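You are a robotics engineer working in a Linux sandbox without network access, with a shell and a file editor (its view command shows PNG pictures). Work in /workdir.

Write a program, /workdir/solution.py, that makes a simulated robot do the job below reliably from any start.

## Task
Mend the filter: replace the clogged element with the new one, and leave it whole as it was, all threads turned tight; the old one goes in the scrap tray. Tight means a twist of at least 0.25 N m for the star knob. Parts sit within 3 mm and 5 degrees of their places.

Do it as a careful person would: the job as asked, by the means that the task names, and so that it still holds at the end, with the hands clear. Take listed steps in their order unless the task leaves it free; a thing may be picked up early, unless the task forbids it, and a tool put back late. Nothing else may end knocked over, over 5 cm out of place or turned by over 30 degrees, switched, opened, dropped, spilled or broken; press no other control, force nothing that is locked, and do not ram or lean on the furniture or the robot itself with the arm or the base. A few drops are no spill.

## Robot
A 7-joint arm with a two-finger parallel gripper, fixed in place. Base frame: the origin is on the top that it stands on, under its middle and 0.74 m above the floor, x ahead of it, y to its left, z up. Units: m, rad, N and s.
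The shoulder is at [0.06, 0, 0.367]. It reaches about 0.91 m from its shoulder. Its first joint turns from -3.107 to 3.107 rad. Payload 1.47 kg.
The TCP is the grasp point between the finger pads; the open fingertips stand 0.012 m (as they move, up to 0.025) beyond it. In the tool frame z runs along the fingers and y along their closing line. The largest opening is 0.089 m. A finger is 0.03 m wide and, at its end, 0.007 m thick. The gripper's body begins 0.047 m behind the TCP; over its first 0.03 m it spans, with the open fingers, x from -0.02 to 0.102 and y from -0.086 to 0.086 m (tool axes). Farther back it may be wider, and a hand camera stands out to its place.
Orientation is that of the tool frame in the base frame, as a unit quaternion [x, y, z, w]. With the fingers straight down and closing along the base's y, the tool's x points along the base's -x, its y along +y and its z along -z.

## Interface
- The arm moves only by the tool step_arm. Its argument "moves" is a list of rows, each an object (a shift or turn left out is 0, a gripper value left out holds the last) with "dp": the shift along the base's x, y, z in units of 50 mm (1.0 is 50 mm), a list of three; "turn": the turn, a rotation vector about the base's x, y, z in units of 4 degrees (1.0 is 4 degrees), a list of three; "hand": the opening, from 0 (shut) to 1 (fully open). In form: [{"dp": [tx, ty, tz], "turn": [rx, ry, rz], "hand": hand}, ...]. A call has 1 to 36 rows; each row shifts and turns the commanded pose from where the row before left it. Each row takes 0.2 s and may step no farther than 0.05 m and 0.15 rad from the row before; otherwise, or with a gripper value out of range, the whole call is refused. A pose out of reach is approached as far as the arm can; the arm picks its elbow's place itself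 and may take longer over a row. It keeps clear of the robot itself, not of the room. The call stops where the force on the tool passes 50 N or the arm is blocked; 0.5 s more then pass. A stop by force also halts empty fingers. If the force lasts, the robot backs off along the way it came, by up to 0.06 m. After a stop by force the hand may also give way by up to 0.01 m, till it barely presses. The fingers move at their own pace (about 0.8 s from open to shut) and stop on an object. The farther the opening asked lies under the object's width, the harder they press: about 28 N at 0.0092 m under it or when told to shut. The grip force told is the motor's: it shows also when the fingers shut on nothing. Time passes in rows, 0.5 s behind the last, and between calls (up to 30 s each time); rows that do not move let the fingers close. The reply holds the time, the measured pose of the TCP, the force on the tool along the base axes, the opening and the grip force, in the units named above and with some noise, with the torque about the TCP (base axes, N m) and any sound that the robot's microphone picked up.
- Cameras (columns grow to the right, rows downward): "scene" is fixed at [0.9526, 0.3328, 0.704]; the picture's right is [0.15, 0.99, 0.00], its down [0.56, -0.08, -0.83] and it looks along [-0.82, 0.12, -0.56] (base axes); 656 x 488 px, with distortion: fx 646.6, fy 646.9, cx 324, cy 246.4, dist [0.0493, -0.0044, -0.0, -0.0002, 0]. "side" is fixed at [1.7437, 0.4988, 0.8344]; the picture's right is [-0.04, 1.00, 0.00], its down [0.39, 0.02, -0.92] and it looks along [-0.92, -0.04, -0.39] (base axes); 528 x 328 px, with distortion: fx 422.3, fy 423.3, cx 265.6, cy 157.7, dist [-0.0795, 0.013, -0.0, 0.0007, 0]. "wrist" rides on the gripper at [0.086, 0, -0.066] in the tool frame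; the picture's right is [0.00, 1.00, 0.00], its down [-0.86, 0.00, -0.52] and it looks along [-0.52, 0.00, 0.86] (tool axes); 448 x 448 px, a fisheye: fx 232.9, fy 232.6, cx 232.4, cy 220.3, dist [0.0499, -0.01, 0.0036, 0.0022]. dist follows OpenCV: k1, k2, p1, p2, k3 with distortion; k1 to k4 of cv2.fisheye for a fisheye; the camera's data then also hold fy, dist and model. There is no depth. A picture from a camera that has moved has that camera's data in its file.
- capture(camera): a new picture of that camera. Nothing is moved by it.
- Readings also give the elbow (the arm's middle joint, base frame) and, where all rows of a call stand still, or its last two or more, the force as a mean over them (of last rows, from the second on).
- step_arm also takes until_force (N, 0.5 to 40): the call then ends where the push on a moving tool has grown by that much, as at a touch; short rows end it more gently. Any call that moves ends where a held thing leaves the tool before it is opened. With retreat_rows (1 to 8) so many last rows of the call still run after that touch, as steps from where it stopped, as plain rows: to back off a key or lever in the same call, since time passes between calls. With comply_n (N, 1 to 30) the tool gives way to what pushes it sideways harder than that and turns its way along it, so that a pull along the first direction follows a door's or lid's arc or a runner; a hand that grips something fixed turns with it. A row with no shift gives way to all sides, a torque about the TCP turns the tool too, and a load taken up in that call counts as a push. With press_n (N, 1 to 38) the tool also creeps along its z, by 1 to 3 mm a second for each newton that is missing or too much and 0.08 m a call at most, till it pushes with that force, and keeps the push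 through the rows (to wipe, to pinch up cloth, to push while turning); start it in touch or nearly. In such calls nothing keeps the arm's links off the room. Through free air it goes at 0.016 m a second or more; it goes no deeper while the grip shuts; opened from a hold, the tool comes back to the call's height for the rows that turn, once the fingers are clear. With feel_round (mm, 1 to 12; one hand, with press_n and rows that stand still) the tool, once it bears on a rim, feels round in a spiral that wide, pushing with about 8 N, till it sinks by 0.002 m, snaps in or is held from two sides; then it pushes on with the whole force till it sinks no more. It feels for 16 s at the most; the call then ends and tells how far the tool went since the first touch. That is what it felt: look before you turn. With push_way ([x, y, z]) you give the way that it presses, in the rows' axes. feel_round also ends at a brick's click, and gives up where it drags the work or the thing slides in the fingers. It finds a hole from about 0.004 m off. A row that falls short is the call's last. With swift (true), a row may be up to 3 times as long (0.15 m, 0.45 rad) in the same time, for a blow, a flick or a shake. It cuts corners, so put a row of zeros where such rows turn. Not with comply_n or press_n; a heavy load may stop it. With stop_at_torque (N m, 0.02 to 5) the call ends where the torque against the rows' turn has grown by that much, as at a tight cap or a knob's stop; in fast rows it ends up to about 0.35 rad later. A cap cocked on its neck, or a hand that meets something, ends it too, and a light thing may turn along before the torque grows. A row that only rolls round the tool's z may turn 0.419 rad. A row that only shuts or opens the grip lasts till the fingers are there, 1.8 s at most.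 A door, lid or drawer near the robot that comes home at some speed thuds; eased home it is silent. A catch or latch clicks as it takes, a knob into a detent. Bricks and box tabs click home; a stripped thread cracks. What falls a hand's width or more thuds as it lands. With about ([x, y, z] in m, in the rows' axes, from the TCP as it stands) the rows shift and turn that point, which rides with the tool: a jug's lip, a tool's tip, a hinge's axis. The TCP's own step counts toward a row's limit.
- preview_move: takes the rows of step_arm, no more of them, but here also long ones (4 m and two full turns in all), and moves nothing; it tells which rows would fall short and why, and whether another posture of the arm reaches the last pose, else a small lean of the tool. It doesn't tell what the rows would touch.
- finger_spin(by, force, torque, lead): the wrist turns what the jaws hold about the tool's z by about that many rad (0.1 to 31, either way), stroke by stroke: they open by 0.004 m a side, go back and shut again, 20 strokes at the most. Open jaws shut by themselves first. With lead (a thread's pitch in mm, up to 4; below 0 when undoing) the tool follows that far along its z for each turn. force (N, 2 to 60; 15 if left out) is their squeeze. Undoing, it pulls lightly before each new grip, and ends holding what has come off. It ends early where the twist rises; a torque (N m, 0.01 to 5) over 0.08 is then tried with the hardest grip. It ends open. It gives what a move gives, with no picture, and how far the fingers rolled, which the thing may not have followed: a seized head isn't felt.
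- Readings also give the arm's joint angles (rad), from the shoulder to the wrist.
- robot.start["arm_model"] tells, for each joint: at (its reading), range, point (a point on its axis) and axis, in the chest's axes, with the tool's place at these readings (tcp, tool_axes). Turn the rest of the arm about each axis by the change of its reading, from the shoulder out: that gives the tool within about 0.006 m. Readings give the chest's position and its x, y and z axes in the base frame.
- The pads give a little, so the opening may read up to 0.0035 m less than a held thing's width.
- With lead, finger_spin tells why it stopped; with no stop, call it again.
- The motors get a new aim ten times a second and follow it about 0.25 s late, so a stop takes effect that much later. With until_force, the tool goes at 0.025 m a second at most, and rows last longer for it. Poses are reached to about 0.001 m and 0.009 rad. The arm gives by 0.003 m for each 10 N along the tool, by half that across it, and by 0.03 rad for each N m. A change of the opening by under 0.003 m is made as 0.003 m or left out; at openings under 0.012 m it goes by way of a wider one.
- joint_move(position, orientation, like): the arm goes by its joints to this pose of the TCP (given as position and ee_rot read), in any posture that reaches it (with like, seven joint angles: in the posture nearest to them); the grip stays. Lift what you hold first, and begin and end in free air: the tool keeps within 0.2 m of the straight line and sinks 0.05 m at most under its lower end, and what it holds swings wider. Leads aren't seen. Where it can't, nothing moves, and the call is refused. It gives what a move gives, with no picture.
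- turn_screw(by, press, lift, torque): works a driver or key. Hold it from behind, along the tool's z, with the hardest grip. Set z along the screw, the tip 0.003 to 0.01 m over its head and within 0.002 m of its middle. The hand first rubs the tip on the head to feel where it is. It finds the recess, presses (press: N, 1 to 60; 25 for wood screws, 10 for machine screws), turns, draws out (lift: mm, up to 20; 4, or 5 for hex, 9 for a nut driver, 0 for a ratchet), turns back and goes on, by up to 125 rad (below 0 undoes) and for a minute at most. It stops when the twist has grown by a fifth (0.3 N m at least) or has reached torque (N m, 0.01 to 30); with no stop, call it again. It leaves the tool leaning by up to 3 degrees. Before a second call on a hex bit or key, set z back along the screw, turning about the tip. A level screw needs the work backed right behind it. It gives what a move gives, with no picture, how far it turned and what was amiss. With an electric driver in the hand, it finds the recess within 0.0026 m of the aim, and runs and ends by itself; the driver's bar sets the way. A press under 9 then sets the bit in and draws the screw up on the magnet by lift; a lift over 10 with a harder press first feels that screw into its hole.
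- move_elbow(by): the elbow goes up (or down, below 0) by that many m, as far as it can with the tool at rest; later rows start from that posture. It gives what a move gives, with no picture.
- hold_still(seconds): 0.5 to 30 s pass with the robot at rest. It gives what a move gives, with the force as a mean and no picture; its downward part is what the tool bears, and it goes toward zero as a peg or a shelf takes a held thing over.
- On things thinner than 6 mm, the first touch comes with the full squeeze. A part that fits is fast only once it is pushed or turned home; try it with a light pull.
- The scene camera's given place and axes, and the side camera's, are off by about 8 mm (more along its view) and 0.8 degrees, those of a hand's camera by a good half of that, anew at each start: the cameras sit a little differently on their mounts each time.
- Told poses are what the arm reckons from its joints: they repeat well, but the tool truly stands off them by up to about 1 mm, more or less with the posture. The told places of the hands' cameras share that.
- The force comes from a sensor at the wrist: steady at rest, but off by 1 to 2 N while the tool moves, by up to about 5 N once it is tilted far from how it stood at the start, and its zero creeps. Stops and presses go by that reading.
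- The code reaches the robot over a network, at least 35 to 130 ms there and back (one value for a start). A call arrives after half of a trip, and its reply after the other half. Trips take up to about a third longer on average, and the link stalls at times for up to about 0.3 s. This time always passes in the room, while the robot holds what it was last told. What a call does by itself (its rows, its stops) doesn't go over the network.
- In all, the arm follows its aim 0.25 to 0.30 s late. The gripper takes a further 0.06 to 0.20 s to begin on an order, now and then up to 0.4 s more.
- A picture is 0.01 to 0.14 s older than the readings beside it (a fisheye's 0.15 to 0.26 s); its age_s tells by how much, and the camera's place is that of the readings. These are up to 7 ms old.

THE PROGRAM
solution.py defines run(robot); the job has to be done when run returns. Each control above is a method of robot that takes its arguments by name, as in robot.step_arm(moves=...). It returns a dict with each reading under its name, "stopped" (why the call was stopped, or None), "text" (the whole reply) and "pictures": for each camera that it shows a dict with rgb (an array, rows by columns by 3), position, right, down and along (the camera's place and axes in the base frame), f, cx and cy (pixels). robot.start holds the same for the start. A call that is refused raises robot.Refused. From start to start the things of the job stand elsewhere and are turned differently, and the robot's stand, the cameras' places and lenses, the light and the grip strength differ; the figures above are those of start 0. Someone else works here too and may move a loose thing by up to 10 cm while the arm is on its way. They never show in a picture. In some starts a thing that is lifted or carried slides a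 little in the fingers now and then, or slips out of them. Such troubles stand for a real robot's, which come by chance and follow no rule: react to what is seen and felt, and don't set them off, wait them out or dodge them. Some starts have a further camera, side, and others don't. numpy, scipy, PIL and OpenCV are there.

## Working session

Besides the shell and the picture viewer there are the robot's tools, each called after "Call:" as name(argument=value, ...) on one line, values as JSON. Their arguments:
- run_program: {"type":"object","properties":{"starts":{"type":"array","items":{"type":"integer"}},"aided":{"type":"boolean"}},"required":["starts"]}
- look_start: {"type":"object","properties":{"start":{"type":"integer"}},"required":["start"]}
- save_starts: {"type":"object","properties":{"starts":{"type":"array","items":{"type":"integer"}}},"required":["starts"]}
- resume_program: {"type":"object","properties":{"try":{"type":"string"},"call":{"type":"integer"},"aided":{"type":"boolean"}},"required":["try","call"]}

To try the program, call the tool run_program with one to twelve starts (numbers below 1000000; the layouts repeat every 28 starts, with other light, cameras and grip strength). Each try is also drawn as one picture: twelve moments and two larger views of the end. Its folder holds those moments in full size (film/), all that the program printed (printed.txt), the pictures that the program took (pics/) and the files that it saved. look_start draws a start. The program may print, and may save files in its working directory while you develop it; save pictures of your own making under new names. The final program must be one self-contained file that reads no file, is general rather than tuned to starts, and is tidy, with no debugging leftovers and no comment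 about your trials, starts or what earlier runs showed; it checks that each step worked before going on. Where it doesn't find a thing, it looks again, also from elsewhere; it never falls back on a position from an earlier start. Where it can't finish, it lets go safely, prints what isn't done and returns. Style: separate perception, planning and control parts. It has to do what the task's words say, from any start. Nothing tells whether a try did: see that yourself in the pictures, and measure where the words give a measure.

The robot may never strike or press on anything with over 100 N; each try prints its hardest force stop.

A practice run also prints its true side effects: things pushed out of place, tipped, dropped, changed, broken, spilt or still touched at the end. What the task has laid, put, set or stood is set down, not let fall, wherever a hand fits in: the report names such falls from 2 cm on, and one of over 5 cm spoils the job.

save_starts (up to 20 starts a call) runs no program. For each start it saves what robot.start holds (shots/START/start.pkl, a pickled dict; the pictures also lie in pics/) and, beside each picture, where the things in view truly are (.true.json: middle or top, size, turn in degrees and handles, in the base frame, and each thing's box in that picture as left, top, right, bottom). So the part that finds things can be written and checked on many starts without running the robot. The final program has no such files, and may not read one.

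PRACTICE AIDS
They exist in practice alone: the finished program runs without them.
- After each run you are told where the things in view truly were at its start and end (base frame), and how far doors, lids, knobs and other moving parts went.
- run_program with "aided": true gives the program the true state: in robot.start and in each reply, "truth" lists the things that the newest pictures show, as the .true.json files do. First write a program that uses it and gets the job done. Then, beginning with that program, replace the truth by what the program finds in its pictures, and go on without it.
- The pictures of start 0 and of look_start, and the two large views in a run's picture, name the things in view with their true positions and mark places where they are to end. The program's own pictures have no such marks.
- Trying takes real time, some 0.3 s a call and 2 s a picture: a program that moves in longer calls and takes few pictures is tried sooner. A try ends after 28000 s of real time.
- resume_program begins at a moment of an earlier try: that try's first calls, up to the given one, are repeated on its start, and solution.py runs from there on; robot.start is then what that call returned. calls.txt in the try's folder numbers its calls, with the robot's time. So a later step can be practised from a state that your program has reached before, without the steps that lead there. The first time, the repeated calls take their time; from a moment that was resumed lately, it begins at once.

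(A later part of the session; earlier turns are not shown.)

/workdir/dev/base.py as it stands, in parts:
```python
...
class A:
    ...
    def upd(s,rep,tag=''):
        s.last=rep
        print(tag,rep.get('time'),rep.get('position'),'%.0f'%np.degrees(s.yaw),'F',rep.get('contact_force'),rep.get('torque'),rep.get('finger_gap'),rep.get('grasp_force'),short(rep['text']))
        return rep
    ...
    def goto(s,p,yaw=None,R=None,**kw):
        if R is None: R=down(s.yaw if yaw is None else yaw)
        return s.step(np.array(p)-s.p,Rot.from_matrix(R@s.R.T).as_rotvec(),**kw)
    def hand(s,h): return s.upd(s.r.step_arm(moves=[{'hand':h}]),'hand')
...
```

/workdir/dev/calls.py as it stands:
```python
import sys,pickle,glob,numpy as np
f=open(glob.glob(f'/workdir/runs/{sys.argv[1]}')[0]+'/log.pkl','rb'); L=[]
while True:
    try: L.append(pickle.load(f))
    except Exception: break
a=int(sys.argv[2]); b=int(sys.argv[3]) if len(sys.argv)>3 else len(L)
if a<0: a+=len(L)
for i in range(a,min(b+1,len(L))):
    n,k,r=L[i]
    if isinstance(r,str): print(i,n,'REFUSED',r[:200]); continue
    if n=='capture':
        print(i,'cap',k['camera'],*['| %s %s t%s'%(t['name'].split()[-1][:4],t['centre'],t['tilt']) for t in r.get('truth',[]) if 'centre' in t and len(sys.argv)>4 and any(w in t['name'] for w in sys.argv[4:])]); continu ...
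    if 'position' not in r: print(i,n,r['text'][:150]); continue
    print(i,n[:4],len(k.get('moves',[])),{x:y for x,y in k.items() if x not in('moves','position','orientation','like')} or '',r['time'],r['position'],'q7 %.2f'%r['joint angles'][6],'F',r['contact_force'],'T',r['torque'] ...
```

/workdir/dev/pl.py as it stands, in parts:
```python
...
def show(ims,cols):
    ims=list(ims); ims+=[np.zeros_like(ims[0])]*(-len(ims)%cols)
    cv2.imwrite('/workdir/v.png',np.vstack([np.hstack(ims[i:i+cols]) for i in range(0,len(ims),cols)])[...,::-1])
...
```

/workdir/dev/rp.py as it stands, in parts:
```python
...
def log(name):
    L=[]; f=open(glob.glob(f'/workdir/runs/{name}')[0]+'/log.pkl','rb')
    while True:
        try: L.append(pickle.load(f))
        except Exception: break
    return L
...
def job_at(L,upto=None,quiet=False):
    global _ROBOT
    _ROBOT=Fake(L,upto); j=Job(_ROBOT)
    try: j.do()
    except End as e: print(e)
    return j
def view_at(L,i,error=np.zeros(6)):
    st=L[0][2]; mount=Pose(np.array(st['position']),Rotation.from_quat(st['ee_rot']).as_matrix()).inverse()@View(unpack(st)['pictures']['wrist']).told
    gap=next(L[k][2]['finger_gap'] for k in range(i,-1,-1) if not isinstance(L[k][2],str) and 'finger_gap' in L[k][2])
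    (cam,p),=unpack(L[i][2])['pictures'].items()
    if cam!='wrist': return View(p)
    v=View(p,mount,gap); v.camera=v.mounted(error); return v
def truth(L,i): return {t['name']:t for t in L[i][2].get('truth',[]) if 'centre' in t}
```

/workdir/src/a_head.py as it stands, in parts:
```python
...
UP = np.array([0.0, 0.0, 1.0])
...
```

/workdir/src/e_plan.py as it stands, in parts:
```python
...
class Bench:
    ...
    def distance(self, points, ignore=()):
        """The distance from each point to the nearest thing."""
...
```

```bash
cd /workdir; cat runs/012_start1/notes.txt; echo; cat runs/012_start5/notes.txt
```

```text
 21  16.8 survey [0.2297 -0.5508 0.1440] 0.720 [0.2517 -0.3248 0.0000] [0.1769 -0.6865 0.0000]
 26  27.7 grip star knob [1.04 -0.27 -0.32] [0.00 -0.67 -1.39] 0.372
 27  30.6 undo 0 0.040 [-1.40 3.10 1.30] [0.0000 -0.0500 -0.0200]
 33  40.7 undo 1 0.040 [-1.20 3.80 2.00] [0.0000 -0.0700 -0.0400]
 39  51.5 undo 2 0.040 [-2.50 6.30 3.70] [0.0500 -0.0400 -0.0400]
 45  62.5 undo 3 0.040 [-3.50 9.20 3.90] [-0.0800 -0.1100 -0.0300]
 51  73.7 undo 4 0.040 [-3.70 9.10 4.20] [-0.0900 -0.1700 -0.0300]
 57  84.6 undo 5 0.040 [-2.90 6.70 2.80] [-0.1000 -0.1600 -0.0300]
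 63  95.0 undo 6 0.040 [-3.60 5.80 1.40] [-0.1500 -0.0900 -0.0300]
 69 105.3 undo 7 0.040 [-1.50 3.10 1.60] [-0.0100 -0.0400 -0.0500]
 75 116.0 undo 8 0.040 [-0.30 2.50 1.60] [0.0700 -0.0100 0.0000]
 78 122.7 grip star knob [1.78 -0.81 -0.16] [0.00 0.05 -1.10] 0.744
 80 126.0 stand star knob True [0.0002 -0.0016 0.0006]
 84 131.1 on rod filter bowl [0.0000 0.0004 0.0000] 0.781
 91 139.2 grip filter bowl [1.11 -0.77 0.30] [0.00 1.32 0.00] 0.916
 94 147.1 grip filter bowl [-0.6967 -0.7345 -0.2916] [0.0000 -0.2641 -0.0000] 0.952
 96 150.2 stand filter bowl True [-0.0005 -0.0002 -0.0003]
100 155.2 on rod brass cap [0.0002 0.0010 0.0000] 0.500
106 161.6 grip brass cap [5.26 -0.95 -3.87] [0.00 3.22 0.00] 0.491
109 166.4 grip brass cap [-2.38 -0.81 1.74] [-0.0000 -0.3879 -0.0000] 0.825
111 169.4 stand brass cap True [0.0007 -0.0001 0.0000]
115 174.8 on rod clogged element [0.0003 -0.0002 0.0000] 0.842
122 183.3 grip clogged element [-0.99 -1.16 0.62] [0.0000 -0.2834 0.0000] 0.761
125 191.5 grip clogged element [-3.75 -1.24 -0.89] [0.00 -3.18 0.00] 0.871
127 194.7 stand clogged element True [0.0005 -0.0006 0.0001]
131 200.7 hover new element [0.0003 -0.0007 -0.0000]
133 202.4 near [0.0000 0.0000 0.0000] 0.833
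138 208.6 round [0.0000 -0.0009 0.0000] 0.813
140 210.6 grip new element [-0.64 -1.13 1.11] [0.0000 0.8186 -0.0000] 0.877
142 213.2 grip new element [-0.96 -1.18 1.07] [-0.0000 0.5677 0.0000] 0.726
146 222.8 seat new element True [-0.0000 -0.0002 -0.0004]
151 228.3 hover brass cap [0.0002 -0.0004 -0.0000]
153 230.0 near [0.0000 0.0000 0.0000] 0.889
157 235.0 round [0.0000 -0.0001 0.0000] 0.883
159 236.5 grip brass cap [-2.26 -0.89 1.22] [0.0000 -0.6978 -0.0000] 0.860
161 239.6 grip brass cap [-2.60 -0.77 1.68] [-0.0000 -0.4428 -0.0000] 0.789
165 245.9 seat brass cap True [0.0004 -0.0010 0.0001]
170 250.8 hover filter bowl [-0.0007 -0.0006 0.0003]
172 252.6 near [0.0006 -0.0003 0.0000] 0.900
177 258.8 round [-0.0001 0.0000 0.0000] 0.885
179 260.8 grip filter bowl [0.2862 -0.7398 0.9002] [0.0000 0.8816 -0.0000] 0.893
181 263.7 grip filter bowl [0.0198 -0.7353 -0.0005] [-0.0000 0.2693 0.0000] 0.881
185 273.2 seat filter bowl True [-0.0006 0.0007 -0.0001]
190 278.2 hover star knob [-0.0002 -0.0003 -0.0006]
192 280.0 near [-0.0000 -0.0001 0.0000] 0.681
197 286.3 round [0.0001 -0.0007 0.0000] 0.726
199 288.3 grip star knob [1.30 -0.77 -1.43] [0.0043 0.3090 -0.6082] 0.641
201 293.8 grip star knob [0.61 -0.72 -1.03] [0.0036 -0.3441 -0.5008] 0.750
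205 298.6 knob down [0.2287 -0.5515 0.1523]
207 303.0 do 0 True [0.2297 -0.5499 0.1794] 0.040 [-0.50 4.20 2.70] [-0.0400 0.0300 0.0400]
213 314.2 do 1 True [0.2320 -0.5503 0.1782] 0.040 [1.40 5.60 2.20] [-0.0600 0.0300 0.0300]
219 324.9 do 2 True [0.2314 -0.5504 0.1777] 0.040 [2.00 2.70 1.10] [0.0400 -0.0300 0.0300]
225 337.0 do 3 True [0.2333 -0.5509 0.1767] 0.040 [6.00 3.00 0.00] [-0.0400 -0.2100 0.0200]
229 346.7 do 4 True [0.2337 -0.5507 0.1758] 0.040 [6.60 1.30 0.20] [0.0000 -0.2800 0.0300]
233 355.0 do 5 True [0.2332 -0.5506 0.1746] 0.040 [6.30 3.50 0.20] [-0.0600 -0.2300 0.0300]
238 375.9 do 6 True [0.2338 -0.5508 0.1736] 0.040 [7.00 1.10 0.30] [-0.0300 -0.2700 0.0300]
243 395.9 do 7 True [0.2336 -0.5508 0.1737] 0.040 [7.20 1.20 0.40] [-0.0500 -0.2600 0.0300]
248 416.4 do 8 True [0.2336 -0.5508 0.1741] 0.040 [7.20 2.50 0.30] [-0.0900 -0.2100 0.0200]
252 424.0 do 9 False [0.2266 -0.5522 0.1743] 0.040 [-0.2000 0.0000 0.5000] [0.0600 -0.0500 -0.1300]
253 425.2 tight 35.100 0.040 0.140 0.400
254 426.3 tight 34.200 0.040 0.140 0.400
255 427.5 tight 33.100 0.040 0.160 0.500
256 428.7 tight 31.700 0.040 0.140 0.600
257 429.9 tight 30.700 0.040 0.170 0.400
258 431.0 tight 29.400 0.040 0.210 0.700
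259 432.2 tight 28.400 0.040 0.200 0.400
260 433.4 tight 27.200 0.040 0.180 1.600
261 434.6 tight 26.300 0.040 0.230 0.700
262 435.7 tight 25.100 0.040 0.200 1.300
263 437.1 tight 23.800 0.040 0.220 0.600
264 438.2 tight 23.000 0.040 0.270 3.200
265 439.4 tight 21.600 0.040 0.150 3.300
266 440.6 tight 20.500 0.040 0.140 1.900
267 441.8 tight 19.200 0.039 0.150 3.200
268 442.9 tight 18.100 0.039 0.380 3.000
269 444.1 tight 16.800 0.039 0.140 0.200
270 445.3 tight 16.000 0.039 0.200 0.800
271 446.5 tight 14.700 0.039 0.210 0.400
272 447.6 tight 13.400 0.039 0.350 0.600
273 448.8 tight 12.400 0.039 0.340 0.400
274 450.0 tight 11.400 0.039 0.220 3.000
275 451.2 tight 10.200 0.039 0.330 0.600
276 452.3 tight 9.100 0.038 0.230 1.600
277 453.5 tight 8.000 0.038 0.380 2.200

 21  21.8 survey [0.4452 -0.2626 0.1440] 0.752 [0.2992 -0.0906 0.0000] [0.5880 -0.3417 0.0000]
 28  36.3 grip star knob [2.11 0.02 -1.28] [-0.01 2.84 -3.19] 0.526
 29  39.3 undo 0 0.040 [-1.00 5.70 2.40] [-0.0700 -0.0700 0.0000]
 35  49.9 undo 1 0.040 [-2.60 10.00 3.00] [0.1500 -0.0700 -0.0300]
 41  61.4 undo 2 0.040 [0.20 3.30 1.00] [-0.0700 -0.0500 -0.0300]
 47  72.4 undo 3 0.040 [-2.00 10.10 3.50] [-0.0700 -0.0800 0.0000]
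 53  83.3 undo 4 0.040 [0.80 4.40 1.60] [-0.0600 -0.0400 -0.0300]
 59  94.2 undo 5 0.040 [-0.20 9.30 1.00] [0.1200 -0.0600 -0.0300]
 65 105.2 undo 6 0.040 [0.30 3.90 1.30] [-0.0500 -0.0400 -0.0300]
 71 115.6 undo 7 0.040 [-0.60 9.20 1.60] [0.0800 0.0100 -0.0100]
 77 126.6 undo 8 0.040 [0.50 3.00 1.40] [0.0300 0.0000 0.0100]
 80 133.3 grip star knob [3.92 -0.65 -2.11] [-0.01 1.50 -3.37] 0.841
 82 136.8 stand star knob True [0.0002 -0.0010 0.0001]
 86 141.8 on rod filter bowl [-0.0003 -0.0002 0.0000] 0.846
 92 149.0 grip filter bowl [1.83 -0.23 0.22] [-0.00 1.09 -0.00] 0.833
 95 157.1 grip filter bowl [0.1473 -0.2301 -0.0141] [-0.0000 -0.2492 0.0000] 0.898
 97 160.4 stand filter bowl True [-0.0000 -0.0004 0.0004]
101 165.5 on rod brass cap [-0.0004 0.0009 0.0000] 0.529
107 172.2 grip brass cap [-10.88 -0.26 11.38] [-0.00 -1.11 0.00] 0.509
110 177.4 grip brass cap [-0.89 -0.46 2.35] [0.0000 -0.4402 -0.0000] 0.864
112 180.9 stand brass cap True [0.0002 0.0003 -0.0001]
116 186.4 on rod clogged element [0.0001 -0.0007 0.0000] 0.850
123 195.0 grip clogged element [-0.0930 -0.7206 0.6420] [-0.0000 -0.3325 0.0000] 0.817
126 203.2 grip clogged element [-3.39 -0.80 2.03] [0.00 -2.11 -0.00] 0.772
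128 206.6 stand clogged element True [0.0000 0.0000 -0.0003]
132 212.9 hover new element [0.0028 0.0037 -0.0000]
134 214.8 near [0.0002 -0.0003 0.0000] 0.858
137 218.7 round [-0.0002 -0.0001 0.0000] 0.825
139 220.6 grip new element [-0.0078 -0.5539 0.3337] [-0.0000 -0.5982 -0.0000] 0.871
141 223.6 grip new element [-3.69 -0.73 1.76] [0.00 -1.96 0.00] 0.785
145 233.3 seat new element True [0.0007 -0.0001 0.0001]
150 238.9 hover brass cap [-0.0004 -0.0011 0.0001]
152 240.8 near [0.0006 -0.0000 0.0000] 0.933
157 247.2 round [0.0001 0.0000 0.0000] 0.846
159 248.8 grip brass cap [-1.40 -0.56 2.05] [-0.0000 -0.9133 0.0000] 0.800
161 251.8 grip brass cap [-1.51 -0.56 1.93] [0.00 -1.56 -0.00] 0.786
163 256.0 seat brass cap True [0.0004 0.0004 0.0002]
168 260.9 hover filter bowl [-0.0011 -0.0007 -0.0004]
170 262.8 near [0.0003 -0.0005 0.0000] 0.875
175 269.2 round [0.0000 0.0003 0.0000] 0.880
177 271.3 grip filter bowl [0.4849 -0.5103 0.3244] [0.0000 0.6019 0.0000] 0.809
179 274.3 grip filter bowl [-0.5536 -0.4558 0.3764] [0.0000 -0.1419 -0.0000] 0.898
183 284.1 seat filter bowl True [0.0003 0.0008 0.0004]
188 289.4 hover star knob [-0.0012 0.0004 -0.0001]
190 291.4 near [0.0002 0.0001 0.0000] 0.700
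195 297.9 round [0.0005 -0.0006 0.0000] 0.683
197 299.5 grip star knob [4.11 -0.17 -2.76] [0.00 2.49 -0.19] 0.711
199 305.1 grip star knob [2.24 -0.45 -1.33] [-0.00 0.49 1.00] 0.745
202 308.9 knob down [0.4461 -0.2619 0.1531]
204 313.0 do 0 True [0.4462 -0.2619 0.1816] 0.040 [1.40 3.90 3.60] [0.0600 -0.1000 0.0000]
205 314.0 not caught
209 322.4 do 1 True [0.4465 -0.2617 0.1815] 0.040 [4.70 3.00 0.80] [0.0800 -0.1700 -0.0100]
210 323.5 not caught
214 331.8 do 2 True [0.4472 -0.2617 0.1818] 0.040 [4.50 3.40 3.40] [0.0700 -0.1600 0.0000]
220 342.3 do 3 True [0.4467 -0.2615 0.1809] 0.040 [-1.70 2.10 0.30] [-0.0600 -0.0600 0.0000]
224 351.1 do 4 True [0.4466 -0.2617 0.1800] 0.040 [-3.10 2.60 3.40] [-0.0600 -0.0500 0.0300]
228 360.4 do 5 True [0.4463 -0.2618 0.1787] 0.040 [-2.00 2.80 0.70] [-0.0500 -0.0600 0.0200]
233 378.4 do 6 True [0.4468 -0.2617 0.1777] 0.040 [-1.00 2.70 -0.30] [-0.0300 -0.0700 0.0200]
238 395.6 do 7 True [0.4468 -0.2616 0.1776] 0.040 [-1.60 3.10 0.00] [-0.0800 -0.0900 0.0300]
243 413.6 do 8 True [0.4460 -0.2619 0.1777] 0.040 [-0.80 3.50 -0.10] [-0.0800 -0.0600 0.0300]
248 431.6 do 9 True [0.4464 -0.2616 0.1777] 0.040 [-1.10 3.00 0.00] [-0.0300 -0.0800 0.0300]
253 449.5 do 10 True [0.4466 -0.2616 0.1777] 0.040 [-0.50 3.30 -0.20] [-0.0600 -0.0400 0.0200]
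258 467.4 do 11 True [0.4463 -0.2616 0.1774] 0.040 [-1.20 3.60 0.00] [-0.0900 -0.0900 0.0600]
262 474.4 do 12 False [0.4456 -0.2624 0.1787] 0.040 [-1.00 0.80 0.00] [-0.0500 -0.0700 -0.1300]
263 475.6 tight 77.500 0.040 0.140 0.000
264 476.9 tight 76.200 0.040 0.140 0.000
265 478.1 tight 75.400 0.040 0.120 0.000
266 479.4 tight 74.100 0.040 0.130 0.000
267 480.6 tight 73.000 0.040 0.150 0.000
268 481.8 tight 71.900 0.040 0.210 0.000
269 483.0 tight 70.600 0.040 0.220 -0.200
270 484.2 tight 69.600 0.040 0.240 1.000
271 485.5 tight 68.500 0.040 0.230 0.000
272 486.7 tight 67.300 0.040 0.130 1.800
273 487.9 tight 66.200 0.040 0.290 -0.500
274 489.1 tight 65.000 0.040 0.250 0.100
275 490.4 tight 63.800 0.040 0.260 -0.500
276 491.6 tight 62.900 0.040 0.270 0.000
277 492.8 tight 62.000 0.040 0.170 1.000
278 494.0 tight 60.800 0.040 0.210 0.000
279 496.0 tight 59.300 0.040 0.100 -0.400
280 497.3 tight 58.300 0.040 0.300 -0.300
281 498.5 tight 57.200 0.040 0.210 -0.200
282 499.7 tight 56.100 0.040 0.310 -0.100
283 501.0 tight 55.000 0.040 0.240 -3.300
284 502.2 tight 53.900 0.040 0.460 -7.600
```

```bash
cd /workdir; cat runs/012_start8/notes.txt | head -40; python3 dev/calls.py 012_start8 -8
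```

```text
 21  20.3 survey [0.4390 0.4104 0.1440] 0.749 [0.2690 0.2704 0.0000] [0.0837 0.7720 0.0000]
 28  34.5 grip star knob [3.08 -0.15 -2.57] [0.01 4.62 1.07] 0.486
 29  37.4 undo 0 0.040 [0.1000 -0.8000 0.4000] [0.0100 0.0100 0.0300]
 35  47.8 undo 1 0.040 [-5.00 -3.60 2.90] [0.0000 -0.0500 -0.0400]
 41  58.5 undo 2 0.040 [-8.30 -4.00 3.30] [0.0300 -0.0200 -0.0400]
 47  69.5 undo 3 0.040 [-3.30 -0.80 0.80] [0.0200 -0.0300 -0.0200]
 53  79.6 undo 4 0.040 [-5.80 -2.50 0.40] [0.0400 -0.0600 -0.0400]
 59  90.0 undo 5 0.040 [-3.90 -3.00 1.20] [0.0300 -0.0100 -0.0400]
 65 101.1 undo 6 0.040 [-6.00 -2.30 0.40] [0.1000 -0.0200 -0.0500]
 71 112.2 undo 7 0.040 [-10.40 -6.60 4.60] [0.2900 0.1100 -0.0500]
 77 123.3 undo 8 0.040 [-3.40 -2.10 1.10] [-0.0800 0.0400 -0.0100]
 80 130.3 grip star knob [1.54 -0.28 -2.67] [-0.01 0.82 -2.39] 0.780
 82 133.5 stand star knob True [0.0005 0.0001 -0.0004]
 86 138.5 on rod filter bowl [-0.0000 -0.0004 0.0000] 0.818
 93 146.7 grip filter bowl [-0.0942 -0.4303 -0.6571] [-0.0000 0.6604 -0.0000] 0.901
 96 154.6 grip filter bowl [-1.21 -0.43 -0.14] [0.0000 0.1141 0.0000] 0.914
 98 158.0 stand filter bowl True [0.0002 0.0005 -0.0001]
102 163.0 on rod brass cap [-0.0006 -0.0005 0.0000] 0.471
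109 170.7 grip brass cap [-0.28 -1.46 -1.09] [-0.00 -10.58 0.00] 0.500
112 175.2 grip brass cap [-2.86 -0.59 1.46] [0.0000 -0.3434 -0.0000] 0.776
114 178.3 stand brass cap True [0.0002 -0.0003 -0.0003]
118 183.3 on rod clogged element [0.0007 -0.0002 0.0000] 0.876
125 191.9 grip clogged element [-1.60 -0.31 0.13] [0.0000 -0.1824 -0.0000] 0.727
128 199.9 grip clogged element [-5.61 -0.26 1.25] [-0.00 -1.74 -0.00] 0.846
130 203.1 stand clogged element True [0.0007 0.0005 -0.0001]
133 209.7 EXC
Traceback (most recent call last):
  File "solution.py", line 1163, in run
    try: _run(_ROBOT)
         ~~~~^^^^^^^^
  File "solution.py", line 1123, in run
    Job(robot).do()
    ~~~~~~~~~~~~~^^
  File "solution.py", line 1110, in do
    self.fetch(part)
    ~~~~~~~~~~^^^^^^
  File "solution.py", line 1051, in fetch
    hand.travel(within_reach(tool.shifted(0.10 * UP)), opening_for(part))
    ~~~~~~~~~~~^^^^^^^^^^^^^^^^^^^^^^^^^^^^^^^^^^^^^^^^^^^^^^^^^^^^^^^^^^
  File "solution.py", line 887, in travel
126 step 25 {'until_force': 12} 197.6 [0.4388, 0.411, 0.2346] q7 0.12 F [0.3, 0.1, -0.3] T 0.0 0.044 27.8 
127 step 9  199.9 [0.2693, 0.2711, 0.1974] q7 -0.11 F [0.3, 0.0, -0.2] T 0.0 0.044 27.3 
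128 cap wrist
129 step 3  201.2 [0.2695, 0.2719, 0.0971] q7 0.15 F [0.4, -0.2, 0.0] T -0.01 0.044 28.0 
130 step 8 {'until_force': 3.5} 203.1 [0.2702, 0.2715, 0.0764] q7 0.24 F [0.1, -0.1, 1.1] T 0.0 0.044 27.8 stopped in row 7: the force on the tool chang
131 step 1  204.3 [0.2702, 0.2715, 0.0763] q7 0.24 F [0.3, -0.1, 0.6] T 0.0 0.072 0.0 
132 step 4  205.7 [0.2697, 0.2715, 0.1285] q7 0.02 F [0.2, 0.0, 0.5] T 0.0 0.072 0.1 
133 step 20  209.7 [0.147, 0.701, 0.1753] q7 0.32 F [2.2, -1.0, 2.6] T 0.02 0.0736 0.1 stopped in row 18: the force on the tool pass
```

View /workdir/runs/012_start8/film.png

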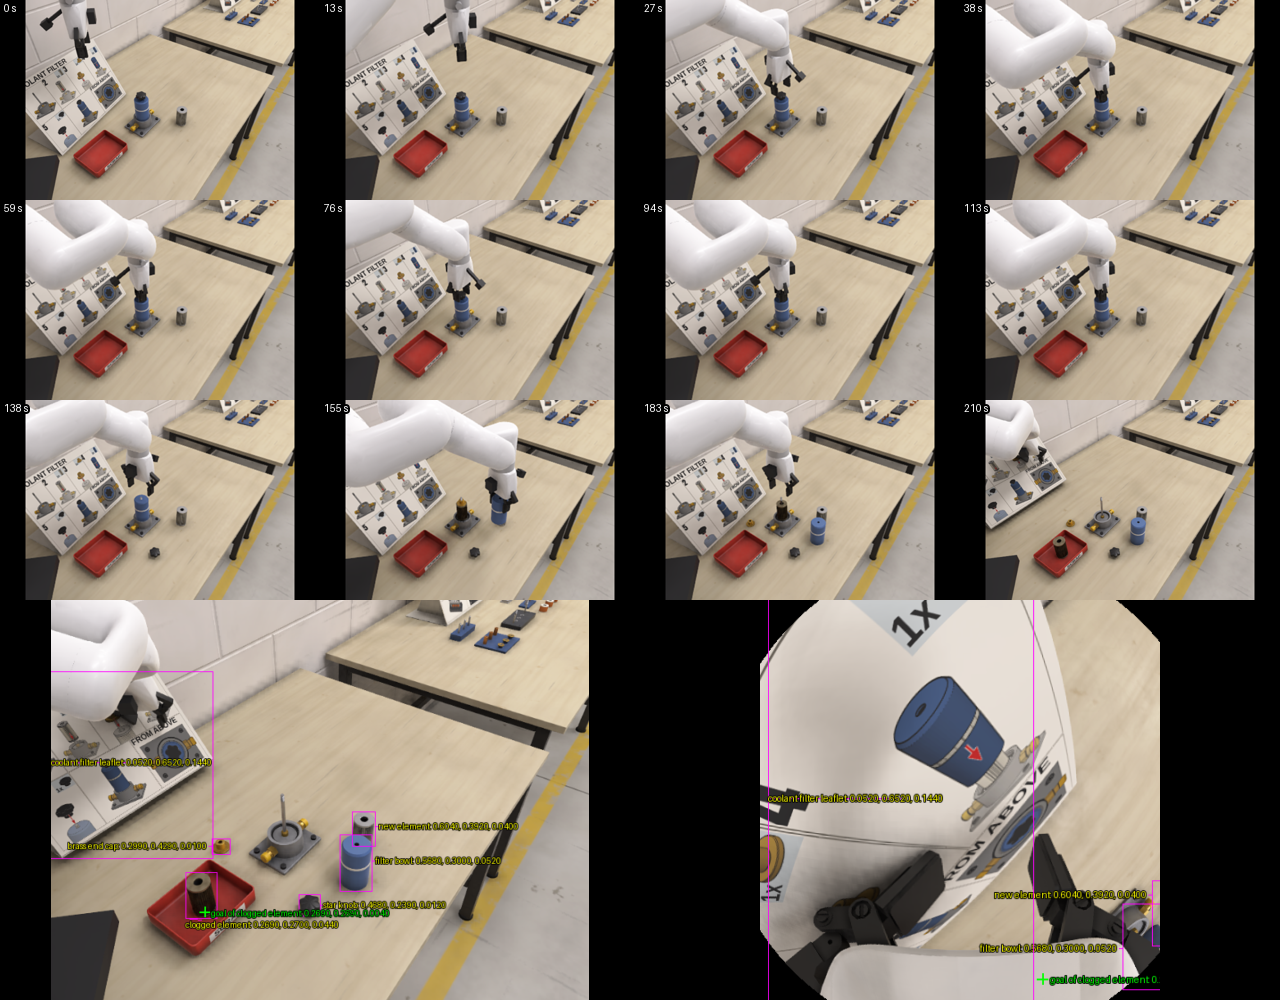

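```bash
cd /workdir; cat > dev/t8.py <<'E'
exec(open('/workdir/dev/rp.py').read())
L=log('012_start8'); j=job_at(L,21); b=j.bench; ch=b.chart
print(b.leaflet, truth(L,5).keys())
ims=[cv2.resize((np.stack([ch.wood,ch.paper,(b.distance(ch.points+0.005*UP)<0.003)*1.],-1)*255).astype(np.uint8),(448,448))]
caps=[i for i in range(len(L)) if L[i][0]=='capture']; print(caps)
ims+=[view_at(L,i).rgb.astype(np.uint8) for i in caps if i<14 and L[i][1]['camera']=='wrist']
v=view_at(L,80,j.arm.mount_error); ims.append(cv2.resize(v.rgb[180:380,132:332].astype(np.uint8),(448,448),interpolation=cv2.INTER_CUBIC))
show(ims,3)
E
python3 dev/t8.py
```

```text
 21  20.3 survey [0.4390 0.4104 0.1440] 0.749 [0.2690 0.2704 0.0000] [0.0837 0.7720 0.0000]
end of log
Pose(p=array([ 0.48, -0.04,  0.  ]), R=array([[-0.63,  0.78,  0.  ],
       [-0.78, -0.63,  0.  ],
       [ 0.  ,  0.  ,  1.  ]])) dict_keys(['new element', 'filter bowl', 'star knob', 'coolant filter leaflet', 'scrap tray'])
[1, 2, 5, 7, 9, 11, 12, 13, 15, 17, 19, 21, 28, 80, 86, 93, 96, 102, 109, 112, 118, 125, 128]
```

View /workdir/v.png

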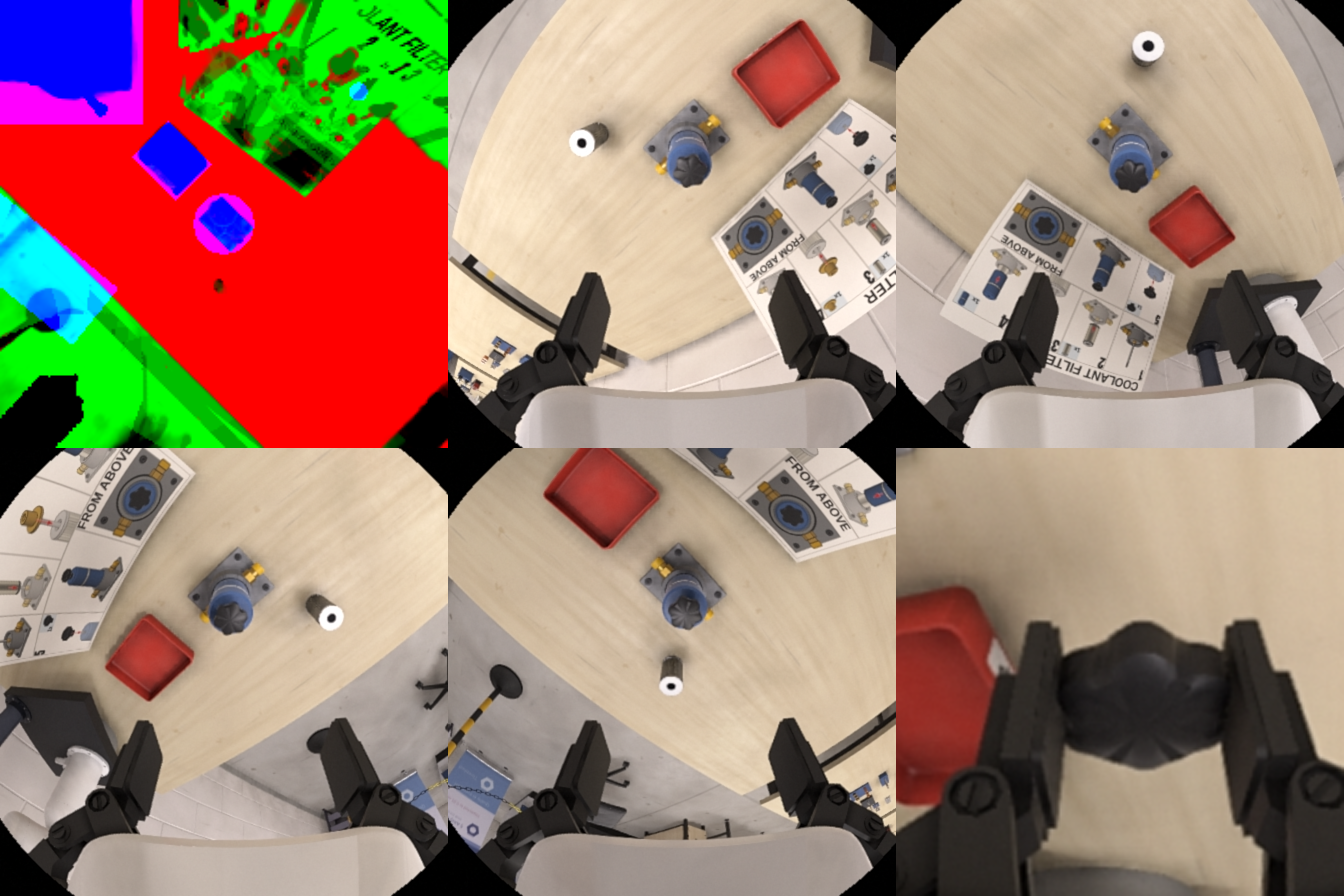

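```bash
cd /workdir; python3 dev/calls.py 012_start1 244 256; python3 dev/calls.py 012_start1 26 40
cat dev/base.py > solution.py; cat >> solution.py <<'E'
def roll(a,ang,w=0.4,tail=0,**k):
    n=int(np.ceil(abs(ang)/w))
    return a.r.step_arm(moves=[{'turn':[0,0,np.degrees(ang/n)/4]}]*n+[{}]*tail,**k)
def ky(robot): return [t['yaw'] for t in robot.capture(camera='wrist')['truth'] if 'knob' in t['name']]
def run(robot):
    import sys
    sys.stdout=open('out.txt','w',buffering=1)
    a=A(robot); a.upd(robot.hold_still(seconds=0.5)); a.hand(0.6)
    a.goto([0.2297,-0.5508,0.173],tail=2); a.goto([0.2297,-0.5508,0.173],tail=2)
    for i in range(6):
        a.hand(0); print(ky(robot)); a.hand(0.6); a.last=roll(a,np.radians(10),tail=2)
    r=a.upd(robot.finger_spin(by=6,lead=1.25,torque=0.35)); print(r['text']); print(ky(robot))
    a.hand(0)
    for i in range(14):
        r=roll(a,-0.03,tail=2); a.upd(r); print(ky(robot))
    a.hand(0.6)
    r=a.upd(robot.finger_spin(by=6,lead=1.25,torque=0.5)); print(r['text']); print(ky(robot))
    r=a.upd(robot.finger_spin(by=6,lead=1.25,torque=0.8)); print(r['text']); print(ky(robot))
    r=a.upd(robot.finger_spin(by=6,lead=1.25,torque=1.5)); print(r['text']); print(ky(robot))
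E
```

```text
244 step 1  397.5 [0.2337, -0.5508, 0.1737] q7 1.89 F [-0.3, -0.2, 0.5] T 0.01 0.0501 0.0 
245 step 12  400.5 [0.2273, -0.5524, 0.1745] q7 -1.99 F [-0.2, -0.4, 0.3] T 0.0 0.0501 0.1 
246 step 1  401.4 [0.227, -0.5529, 0.1747] q7 -1.99 F [0.1, -0.5, 0.7] T -0.01 0.0395 27.8 
247 step 36 {'stop_at_torque': 0.15} 412.4 [0.2314, -0.5466, 0.174] q7 0.65 F [2.3, 12.6, 5.7] T 0.03 0.0395 27.9 
248 step 17 {'stop_at_torque': 0.15} 416.4 [0.2336, -0.5508, 0.1741] q7 1.87 F [7.2, 2.5, 0.3] T 0.02 0.0395 27.6 
249 step 1  417.8 [0.2336, -0.5508, 0.174] q7 1.87 F [0.0, -0.2, 0.3] T 0.01 0.0501 0.2 
250 step 12  420.8 [0.2268, -0.5525, 0.1739] q7 -1.99 F [-0.2, -0.3, 0.3] T 0.0 0.0501 0.0 
251 step 1  422.7 [0.227, -0.5527, 0.1743] q7 -1.99 F [0.0, -0.3, 0.6] T 0.01 0.0395 27.9 
252 step 36 {'stop_at_torque': 0.15} 424.0 [0.2266, -0.5522, 0.1743] q7 -1.82 F [-0.2, 0.0, 0.5] T -0.13 0.0395 27.7 stopped in row 4: the torque grew by the amou
253 step 3  425.2 [0.2265, -0.5522, 0.1743] q7 -1.81 F [-0.4, -0.1, 0.4] T 0.14 0.0395 27.8 
254 step 3  426.3 [0.2265, -0.5521, 0.1743] q7 -1.79 F [-0.3, -0.4, 0.4] T 0.14 0.0395 27.8 
255 step 3  427.5 [0.2265, -0.552, 0.1743] q7 -1.78 F [-0.6, -0.1, 0.5] T 0.16 0.0395 28.1 
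256 step 3  428.7 [0.2264, -0.552, 0.1743] q7 -1.76 F [-0.6, -0.1, 0.6] T 0.14 0.0395 27.2 
26 cap wrist
27 step 11  30.6 [0.2297, -0.5502, 0.1737] q7 -2.06 F [-1.4, 3.1, 1.3] T -0.02 0.0395 27.6 
28 step 2 {'until_force': 5} 31.6 [0.2297, -0.5502, 0.1737] q7 -2.06 F [-0.5, 1.2, -0.8] T 0.04 0.0395 28.3 stopped in row 2: the force on the tool chang
29 step 1  32.4 [0.2297, -0.5503, 0.1737] q7 -2.06 F [-1.1, 4.6, 0.9] T 0.02 0.0395 28.1 
30 step 1  33.8 [0.2297, -0.5504, 0.1738] q7 -2.06 F [-0.1, -0.1, 0.0] T 0.0 0.0504 0.1 
31 step 12  36.8 [0.2296, -0.5514, 0.1737] q7 1.77 F [-0.2, -0.4, 0.1] T 0.01 0.0504 0.0 
32 step 1  37.9 [0.2296, -0.5499, 0.1739] q7 1.77 F [-1.8, 5.0, 2.5] T 0.02 0.0395 28.0 
33 step 11  40.7 [0.2297, -0.5497, 0.1747] q7 -2.06 F [-1.2, 3.8, 2.0] T -0.04 0.0395 27.7 
34 step 2 {'until_force': 5} 41.8 [0.2297, -0.5497, 0.1747] q7 -2.06 F [-1.1, 5.0, 0.3] T -0.04 0.0395 27.7 stopped in row 2: the force on the tool chang
35 step 1  42.6 [0.2297, -0.5497, 0.1747] q7 -2.07 F [-1.3, 8.3, 1.4] T -0.04 0.0395 28.0 
36 step 1  44.0 [0.2298, -0.5498, 0.1748] q7 -2.07 F [-0.1, -0.2, 0.3] T 0.0 0.0504 0.1 
37 step 12  46.9 [0.2301, -0.5525, 0.1752] q7 1.77 F [-0.3, -0.2, 0.3] T 0.0 0.0504 0.1 
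38 step 1  48.7 [0.2302, -0.5501, 0.1754] q7 1.77 F [-1.2, 7.2, 3.1] T 0.0 0.0395 27.8 
39 step 11  51.5 [0.2294, -0.5502, 0.1762] q7 -2.08 F [-2.5, 6.3, 3.7] T -0.04 0.0395 28.1 
40 step 2 {'until_force': 5} 52.6 [0.2294, -0.5502, 0.1762] q7 -2.08 F [-1.4, 5.2, -0.2] T -0.02 0.0395 27.8 stopped in row 2: the force on the tool chang
```

Call:
resume_program(try="012_start1", call=248, aided=true)

```text
start 1: the program ran to its end; ended at 542 s after 66 calls; force stops 0; side effects: none; picture: runs/013_start1/film.png
truly, at the start (base frame, m): new element middle [0.178, -0.686, 0.04], turned -46.0 degrees; filter bowl middle [0.23, -0.55, 0.092], turned -90.0 degrees; star knob middle [0.23, -0.55, 0.156], turned -90.0 degrees; scrap tray top [0.25, -0.33, 0.004], turned -90.0 degrees
truly, at the end (base frame, m): new element middle [0.23, -0.55, 0.08], turned -39.0 degrees; filter bowl middle [0.229, -0.55, 0.092], turned -90.0 degrees; star knob middle [0.23, -0.55, 0.156], turned -148.0 degrees; clogged element middle [0.252, -0.325, 0.044], turned -76.0 degrees; scrap tray top [0.25, -0.33, 0.004], turned -90.0 degrees; scrap tray middle [0.25, -0.33, 0.018], turned -90.0 degrees; coolant filter leaflet middle [0.603, -0.427, 0.133], turned -97.0 degrees
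```

```bash
cd /workdir; grep -v "^chest\|^elbow\|^joint\|^position\|^ee_rot" runs/013_start1/out.txt | cut -c1-330
```

```text
 417.4 [0.2338, -0.551, 0.1738] 167 F [7.0, 2.8, 0.6] [-0.07, -0.22, 0.01] 0.0395 28.4 mean force: [7.09, 2.85, 0.53]
hand 418.8 [0.2339, -0.551, 0.1737] 167 F [-0.1, -0.1, 0.3] [0.03, 0.0, 0.01] 0.0532 0.1 mean force: [0.02, 0.0, 0.3]
step 420.0 [0.2228, -0.5522, 0.1736] 167 F [-0.1, -0.3, 0.5] [0.05, 0.0, 0.01] 0.0532 0.1 mean force: [-0.17, -0.33, 0.55]
step 421.2 [0.2295, -0.5509, 0.1725] 167 F [-0.3, -0.3, 0.4] [0.05, -0.05, 0.0] 0.0532 0.1 mean force: [-0.17, -0.33, 0.43]
hand 423.1 [0.2299, -0.55, 0.1727] 167 F [0.5, 2.4, 1.8] [0.05, -0.01, -0.02] 0.0395 28.2 mean force: [0.09, 1.53, 1.41]
[-97.0]
hand 424.1 [0.2297, -0.5513, 0.1728] 167 F [-0.3, -0.3, 0.5] [0.05, -0.05, 0.0] 0.0532 0.1 mean force: [-0.21, 0.37, 0.81]
hand 426.6 [0.2294, -0.5499, 0.1732] 177 F [-0.5, 4.0, 2.3] [0.0, -0.01, -0.01] 0.0395 27.8 mean force: [-0.47, 1.96, 1.53]
[-97.0]
hand 428.3 [0.2294, -0.5499, 0.1732] 177 F [0.0, -0.3, 0.5] [0.06, 0.01, 0.01] 0.0532 0.1 mean force: [-0.09, -0.19, 0.52]
hand 430.6 [0.23, -0.55, 0.173] -173 F [-0.6, 3.9, 2.3] [0.03, -0.02, -0.03] 0.0384 27.8 mean force: [-0.43, 2.29, 1.6]
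[-97.0]
hand 432.3 [0.23, -0.5499, 0.1729] -173 F [-0.1, -0.4, 0.5] [0.08, -0.01, 0.0] 0.0532 0.1 mean force: [-0.08, -0.3, 0.47]
hand 435.2 [0.2292, -0.5502, 0.1733] -163 F [-1.5, 2.9, 1.4] [0.01, -0.04, 0.02] 0.0395 28.0 mean force: [-1.06, 1.93, 1.22]
[-97.0]
hand 436.2 [0.2299, -0.551, 0.1732] -163 F [-0.1, -0.4, 0.3] [0.08, -0.01, 0.0] 0.0532 0.0 mean force: [-0.4, 0.29, 0.52]
hand 438.5 [0.2288, -0.5507, 0.1733] -154 F [-1.3, 1.9, 1.9] [0.29, 0.11, 0.03] 0.0395 28.1 mean force: [-0.88, 1.28, 1.54]
[-97.0]
hand 439.8 [0.2294, -0.5512, 0.1733] -154 F [-0.4, -0.2, 0.2] [0.05, -0.06, 0.0] 0.0532 0.0 mean force: [-0.61, 0.41, 0.77]
hand 442.6 [0.2291, -0.5506, 0.1735] -143 F [-1.4, 2.6, 1.6] [0.04, -0.04, 0.03] 0.0384 28.5 mean force: [-1.12, 1.85, 1.39]
[-97.0]
hand 443.9 [0.2295, -0.5513, 0.1734] -143 F [-0.1, -0.5, 0.4] [0.1, 0.0, 0.0] 0.0532 0.1 mean force: [-0.5, 0.29, 0.67]
 457.9 [0.2288, -0.5505, 0.1729] -158 F [-0.1, -0.3, 0.5] [0.07, -0.01, 0.0] 0.058 0.0 mean force: [-0.04, -0.24, 0.37] | fingers rolled: 0.175 | strokes: 2 | stopped: the twist at the wrist rose to the torque asked for
time: 457.9
contact_force: [-0.1, -0.3, 0.5]
mean force: [-0.04, -0.24, 0.37]
torque: [0.07, -0.01, 0.0]
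finger_gap: 0.058
grasp_force: 0.0
fingers rolled: 0.175
strokes: 2
stopped: the twist at the wrist rose to the torque asked for
[-124.0]
hand 459.4 [0.2288, -0.5505, 0.1731] -158 F [-0.3, -0.4, 0.6] [0.07, -0.15, -0.08] 0.0395 27.4 mean force: [-0.12, -0.22, 0.66]
 460.5 [0.2288, -0.5504, 0.173] -160 F [-1.2, 3.2, 3.3] [0.08, -0.07, 0.18] 0.0395 28.2 mean force: [-0.62, -0.32, 1.26]
[-125.0]
 461.8 [0.2288, -0.5504, 0.1729] -161 F [-1.2, 2.8, 2.3] [-0.17, -0.2, 0.22] 0.0395 28.4 mean force: [-0.61, -0.19, 1.15]
[-126.0]
 463.0 [0.2288, -0.5504, 0.1727] -163 F [-0.5, 1.2, 2.1] [0.4, 0.07, 0.26] 0.0395 28.1 mean force: [-0.58, -0.18, 1.1]
[-127.0]
 464.2 [0.2289, -0.5503, 0.1726] -165 F [0.4, -0.2, 1.4] [0.53, 0.2, 0.19] 0.0395 28.1 mean force: [-0.55, -0.29, 0.97]
[-128.0]
 465.6 [0.2292, -0.5502, 0.1725] -167 F [0.6, -2.8, 0.4] [0.65, 0.16, 0.2] 0.0392 28.0 mean force: [-0.04, -1.37, 0.45]
[-128.0]
 466.8 [0.2289, -0.5502, 0.1725] -168 F [1.8, -0.5, 0.4] [0.52, 0.2, 0.21] 0.0392 28.0 mean force: [0.44, 0.98, 0.36]
[-129.0]
 468.0 [0.2285, -0.5502, 0.1726] -170 F [0.2, -0.5, 0.4] [0.53, 0.23, 0.14] 0.0389 27.6 mean force: [-0.23, 0.15, 0.41]
[-129.0]
 469.2 [0.2285, -0.5502, 0.1727] -172 F [0.0, -1.1, 0.5] [0.58, 0.12, 0.18] 0.0389 28.1 mean force: [-0.65, 0.58, 0.59]
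[-129.0]
 470.4 [0.2286, -0.5501, 0.1727] -173 F [0.5, -1.7, 0.0] [0.5, 0.11, 0.33] 0.0384 27.8 mean force: [-0.53, 0.18, 0.43]
[-129.0]
 471.6 [0.2287, -0.5501, 0.1725] -175 F [0.2, -0.5, 1.4] [0.64, 0.07, 0.33] 0.0384 28.1 mean force: [-0.38, -0.1, 1.2]
[-130.0]
 472.9 [0.2287, -0.55, 0.1725] -177 F [0.6, -4.4, 0.3] [0.43, -0.05, 0.37] 0.0384 27.9 mean force: [-0.25, -1.27, 0.35]
[-131.0]
 474.1 [0.2286, -0.55, 0.1726] -178 F [0.0, -4.0, 0.2] [0.41, -0.16, 0.4] 0.0384 28.0 mean force: [-0.35, -1.03, 0.26]
[-132.0]
 475.3 [0.2286, -0.55, 0.1725] 180 F [-0.8, -0.5, 0.6] [-0.42, -0.08, 0.34] 0.0389 27.7 mean force: [-0.73, 0.1, 0.93]
[-133.0]
 476.5 [0.2284, -0.5499, 0.1725] 178 F [-0.9, 0.5, 0.6] [-0.52, 0.05, 0.34] 0.0389 28.1 mean force: [-0.77, -1.07, 0.51]
[-134.0]
hand 477.8 [0.2284, -0.5504, 0.1731] 177 F [-0.2, -0.4, 0.4] [0.06, -0.02, 0.01] 0.0532 0.0 mean force: [-0.24, -0.5, -0.39]
 489.7 [0.2287, -0.5496, 0.1725] 175 F [-0.2, -0.4, 0.7] [0.07, -0.03, 0.01] 0.0571 0.0 mean force: [0.01, -0.37, 0.56] | fingers rolled: 0.0 | strokes: 2 | stopped: the twist at the wrist rose to the torque asked for
time: 489.7
contact_force: [-0.2, -0.4, 0.7]
mean force: [0.01, -0.37, 0.56]
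torque: [0.07, -0.03, 0.01]
finger_gap: 0.0571
grasp_force: 0.0
fingers rolled: 0.0
strokes: 2
stopped: the twist at the wrist rose to the torque asked for
[-140.0]
 502.3 [0.2293, -0.5498, 0.1717] 168 F [0.0, -0.5, 0.3] [0.09, 0.01, 0.02] 0.0577 0.0 mean force: [0.07, -0.26, 0.4] | fingers rolled: 0.0 | strokes: 2 | stopped: the twist at the wrist rose to the torque asked for
time: 502.3
contact_force: [0.0, -0.5, 0.3]
mean force: [0.07, -0.26, 0.4]
torque: [0.09, 0.01, 0.02]
finger_gap: 0.0577
grasp_force: 0.0
fingers rolled: 0.0
strokes: 2
stopped: the twist at the wrist rose to the torque asked for
[-144.0]
 542.5 [0.229, -0.5502, 0.1709] -174 F [0.2, -0.2, 0.3] [0.06, 0.04, 0.02] 0.0571 0.2 mean force: [0.27, -0.31, 0.38] | fingers rolled: 6.004 | strokes: 5
time: 542.5
contact_force: [0.2, -0.2, 0.3]
mean force: [0.27, -0.31, 0.38]
torque: [0.06, 0.04, 0.02]
finger_gap: 0.0571
grasp_force: 0.2
fingers rolled: 6.004
strokes: 5
[-148.0]
```

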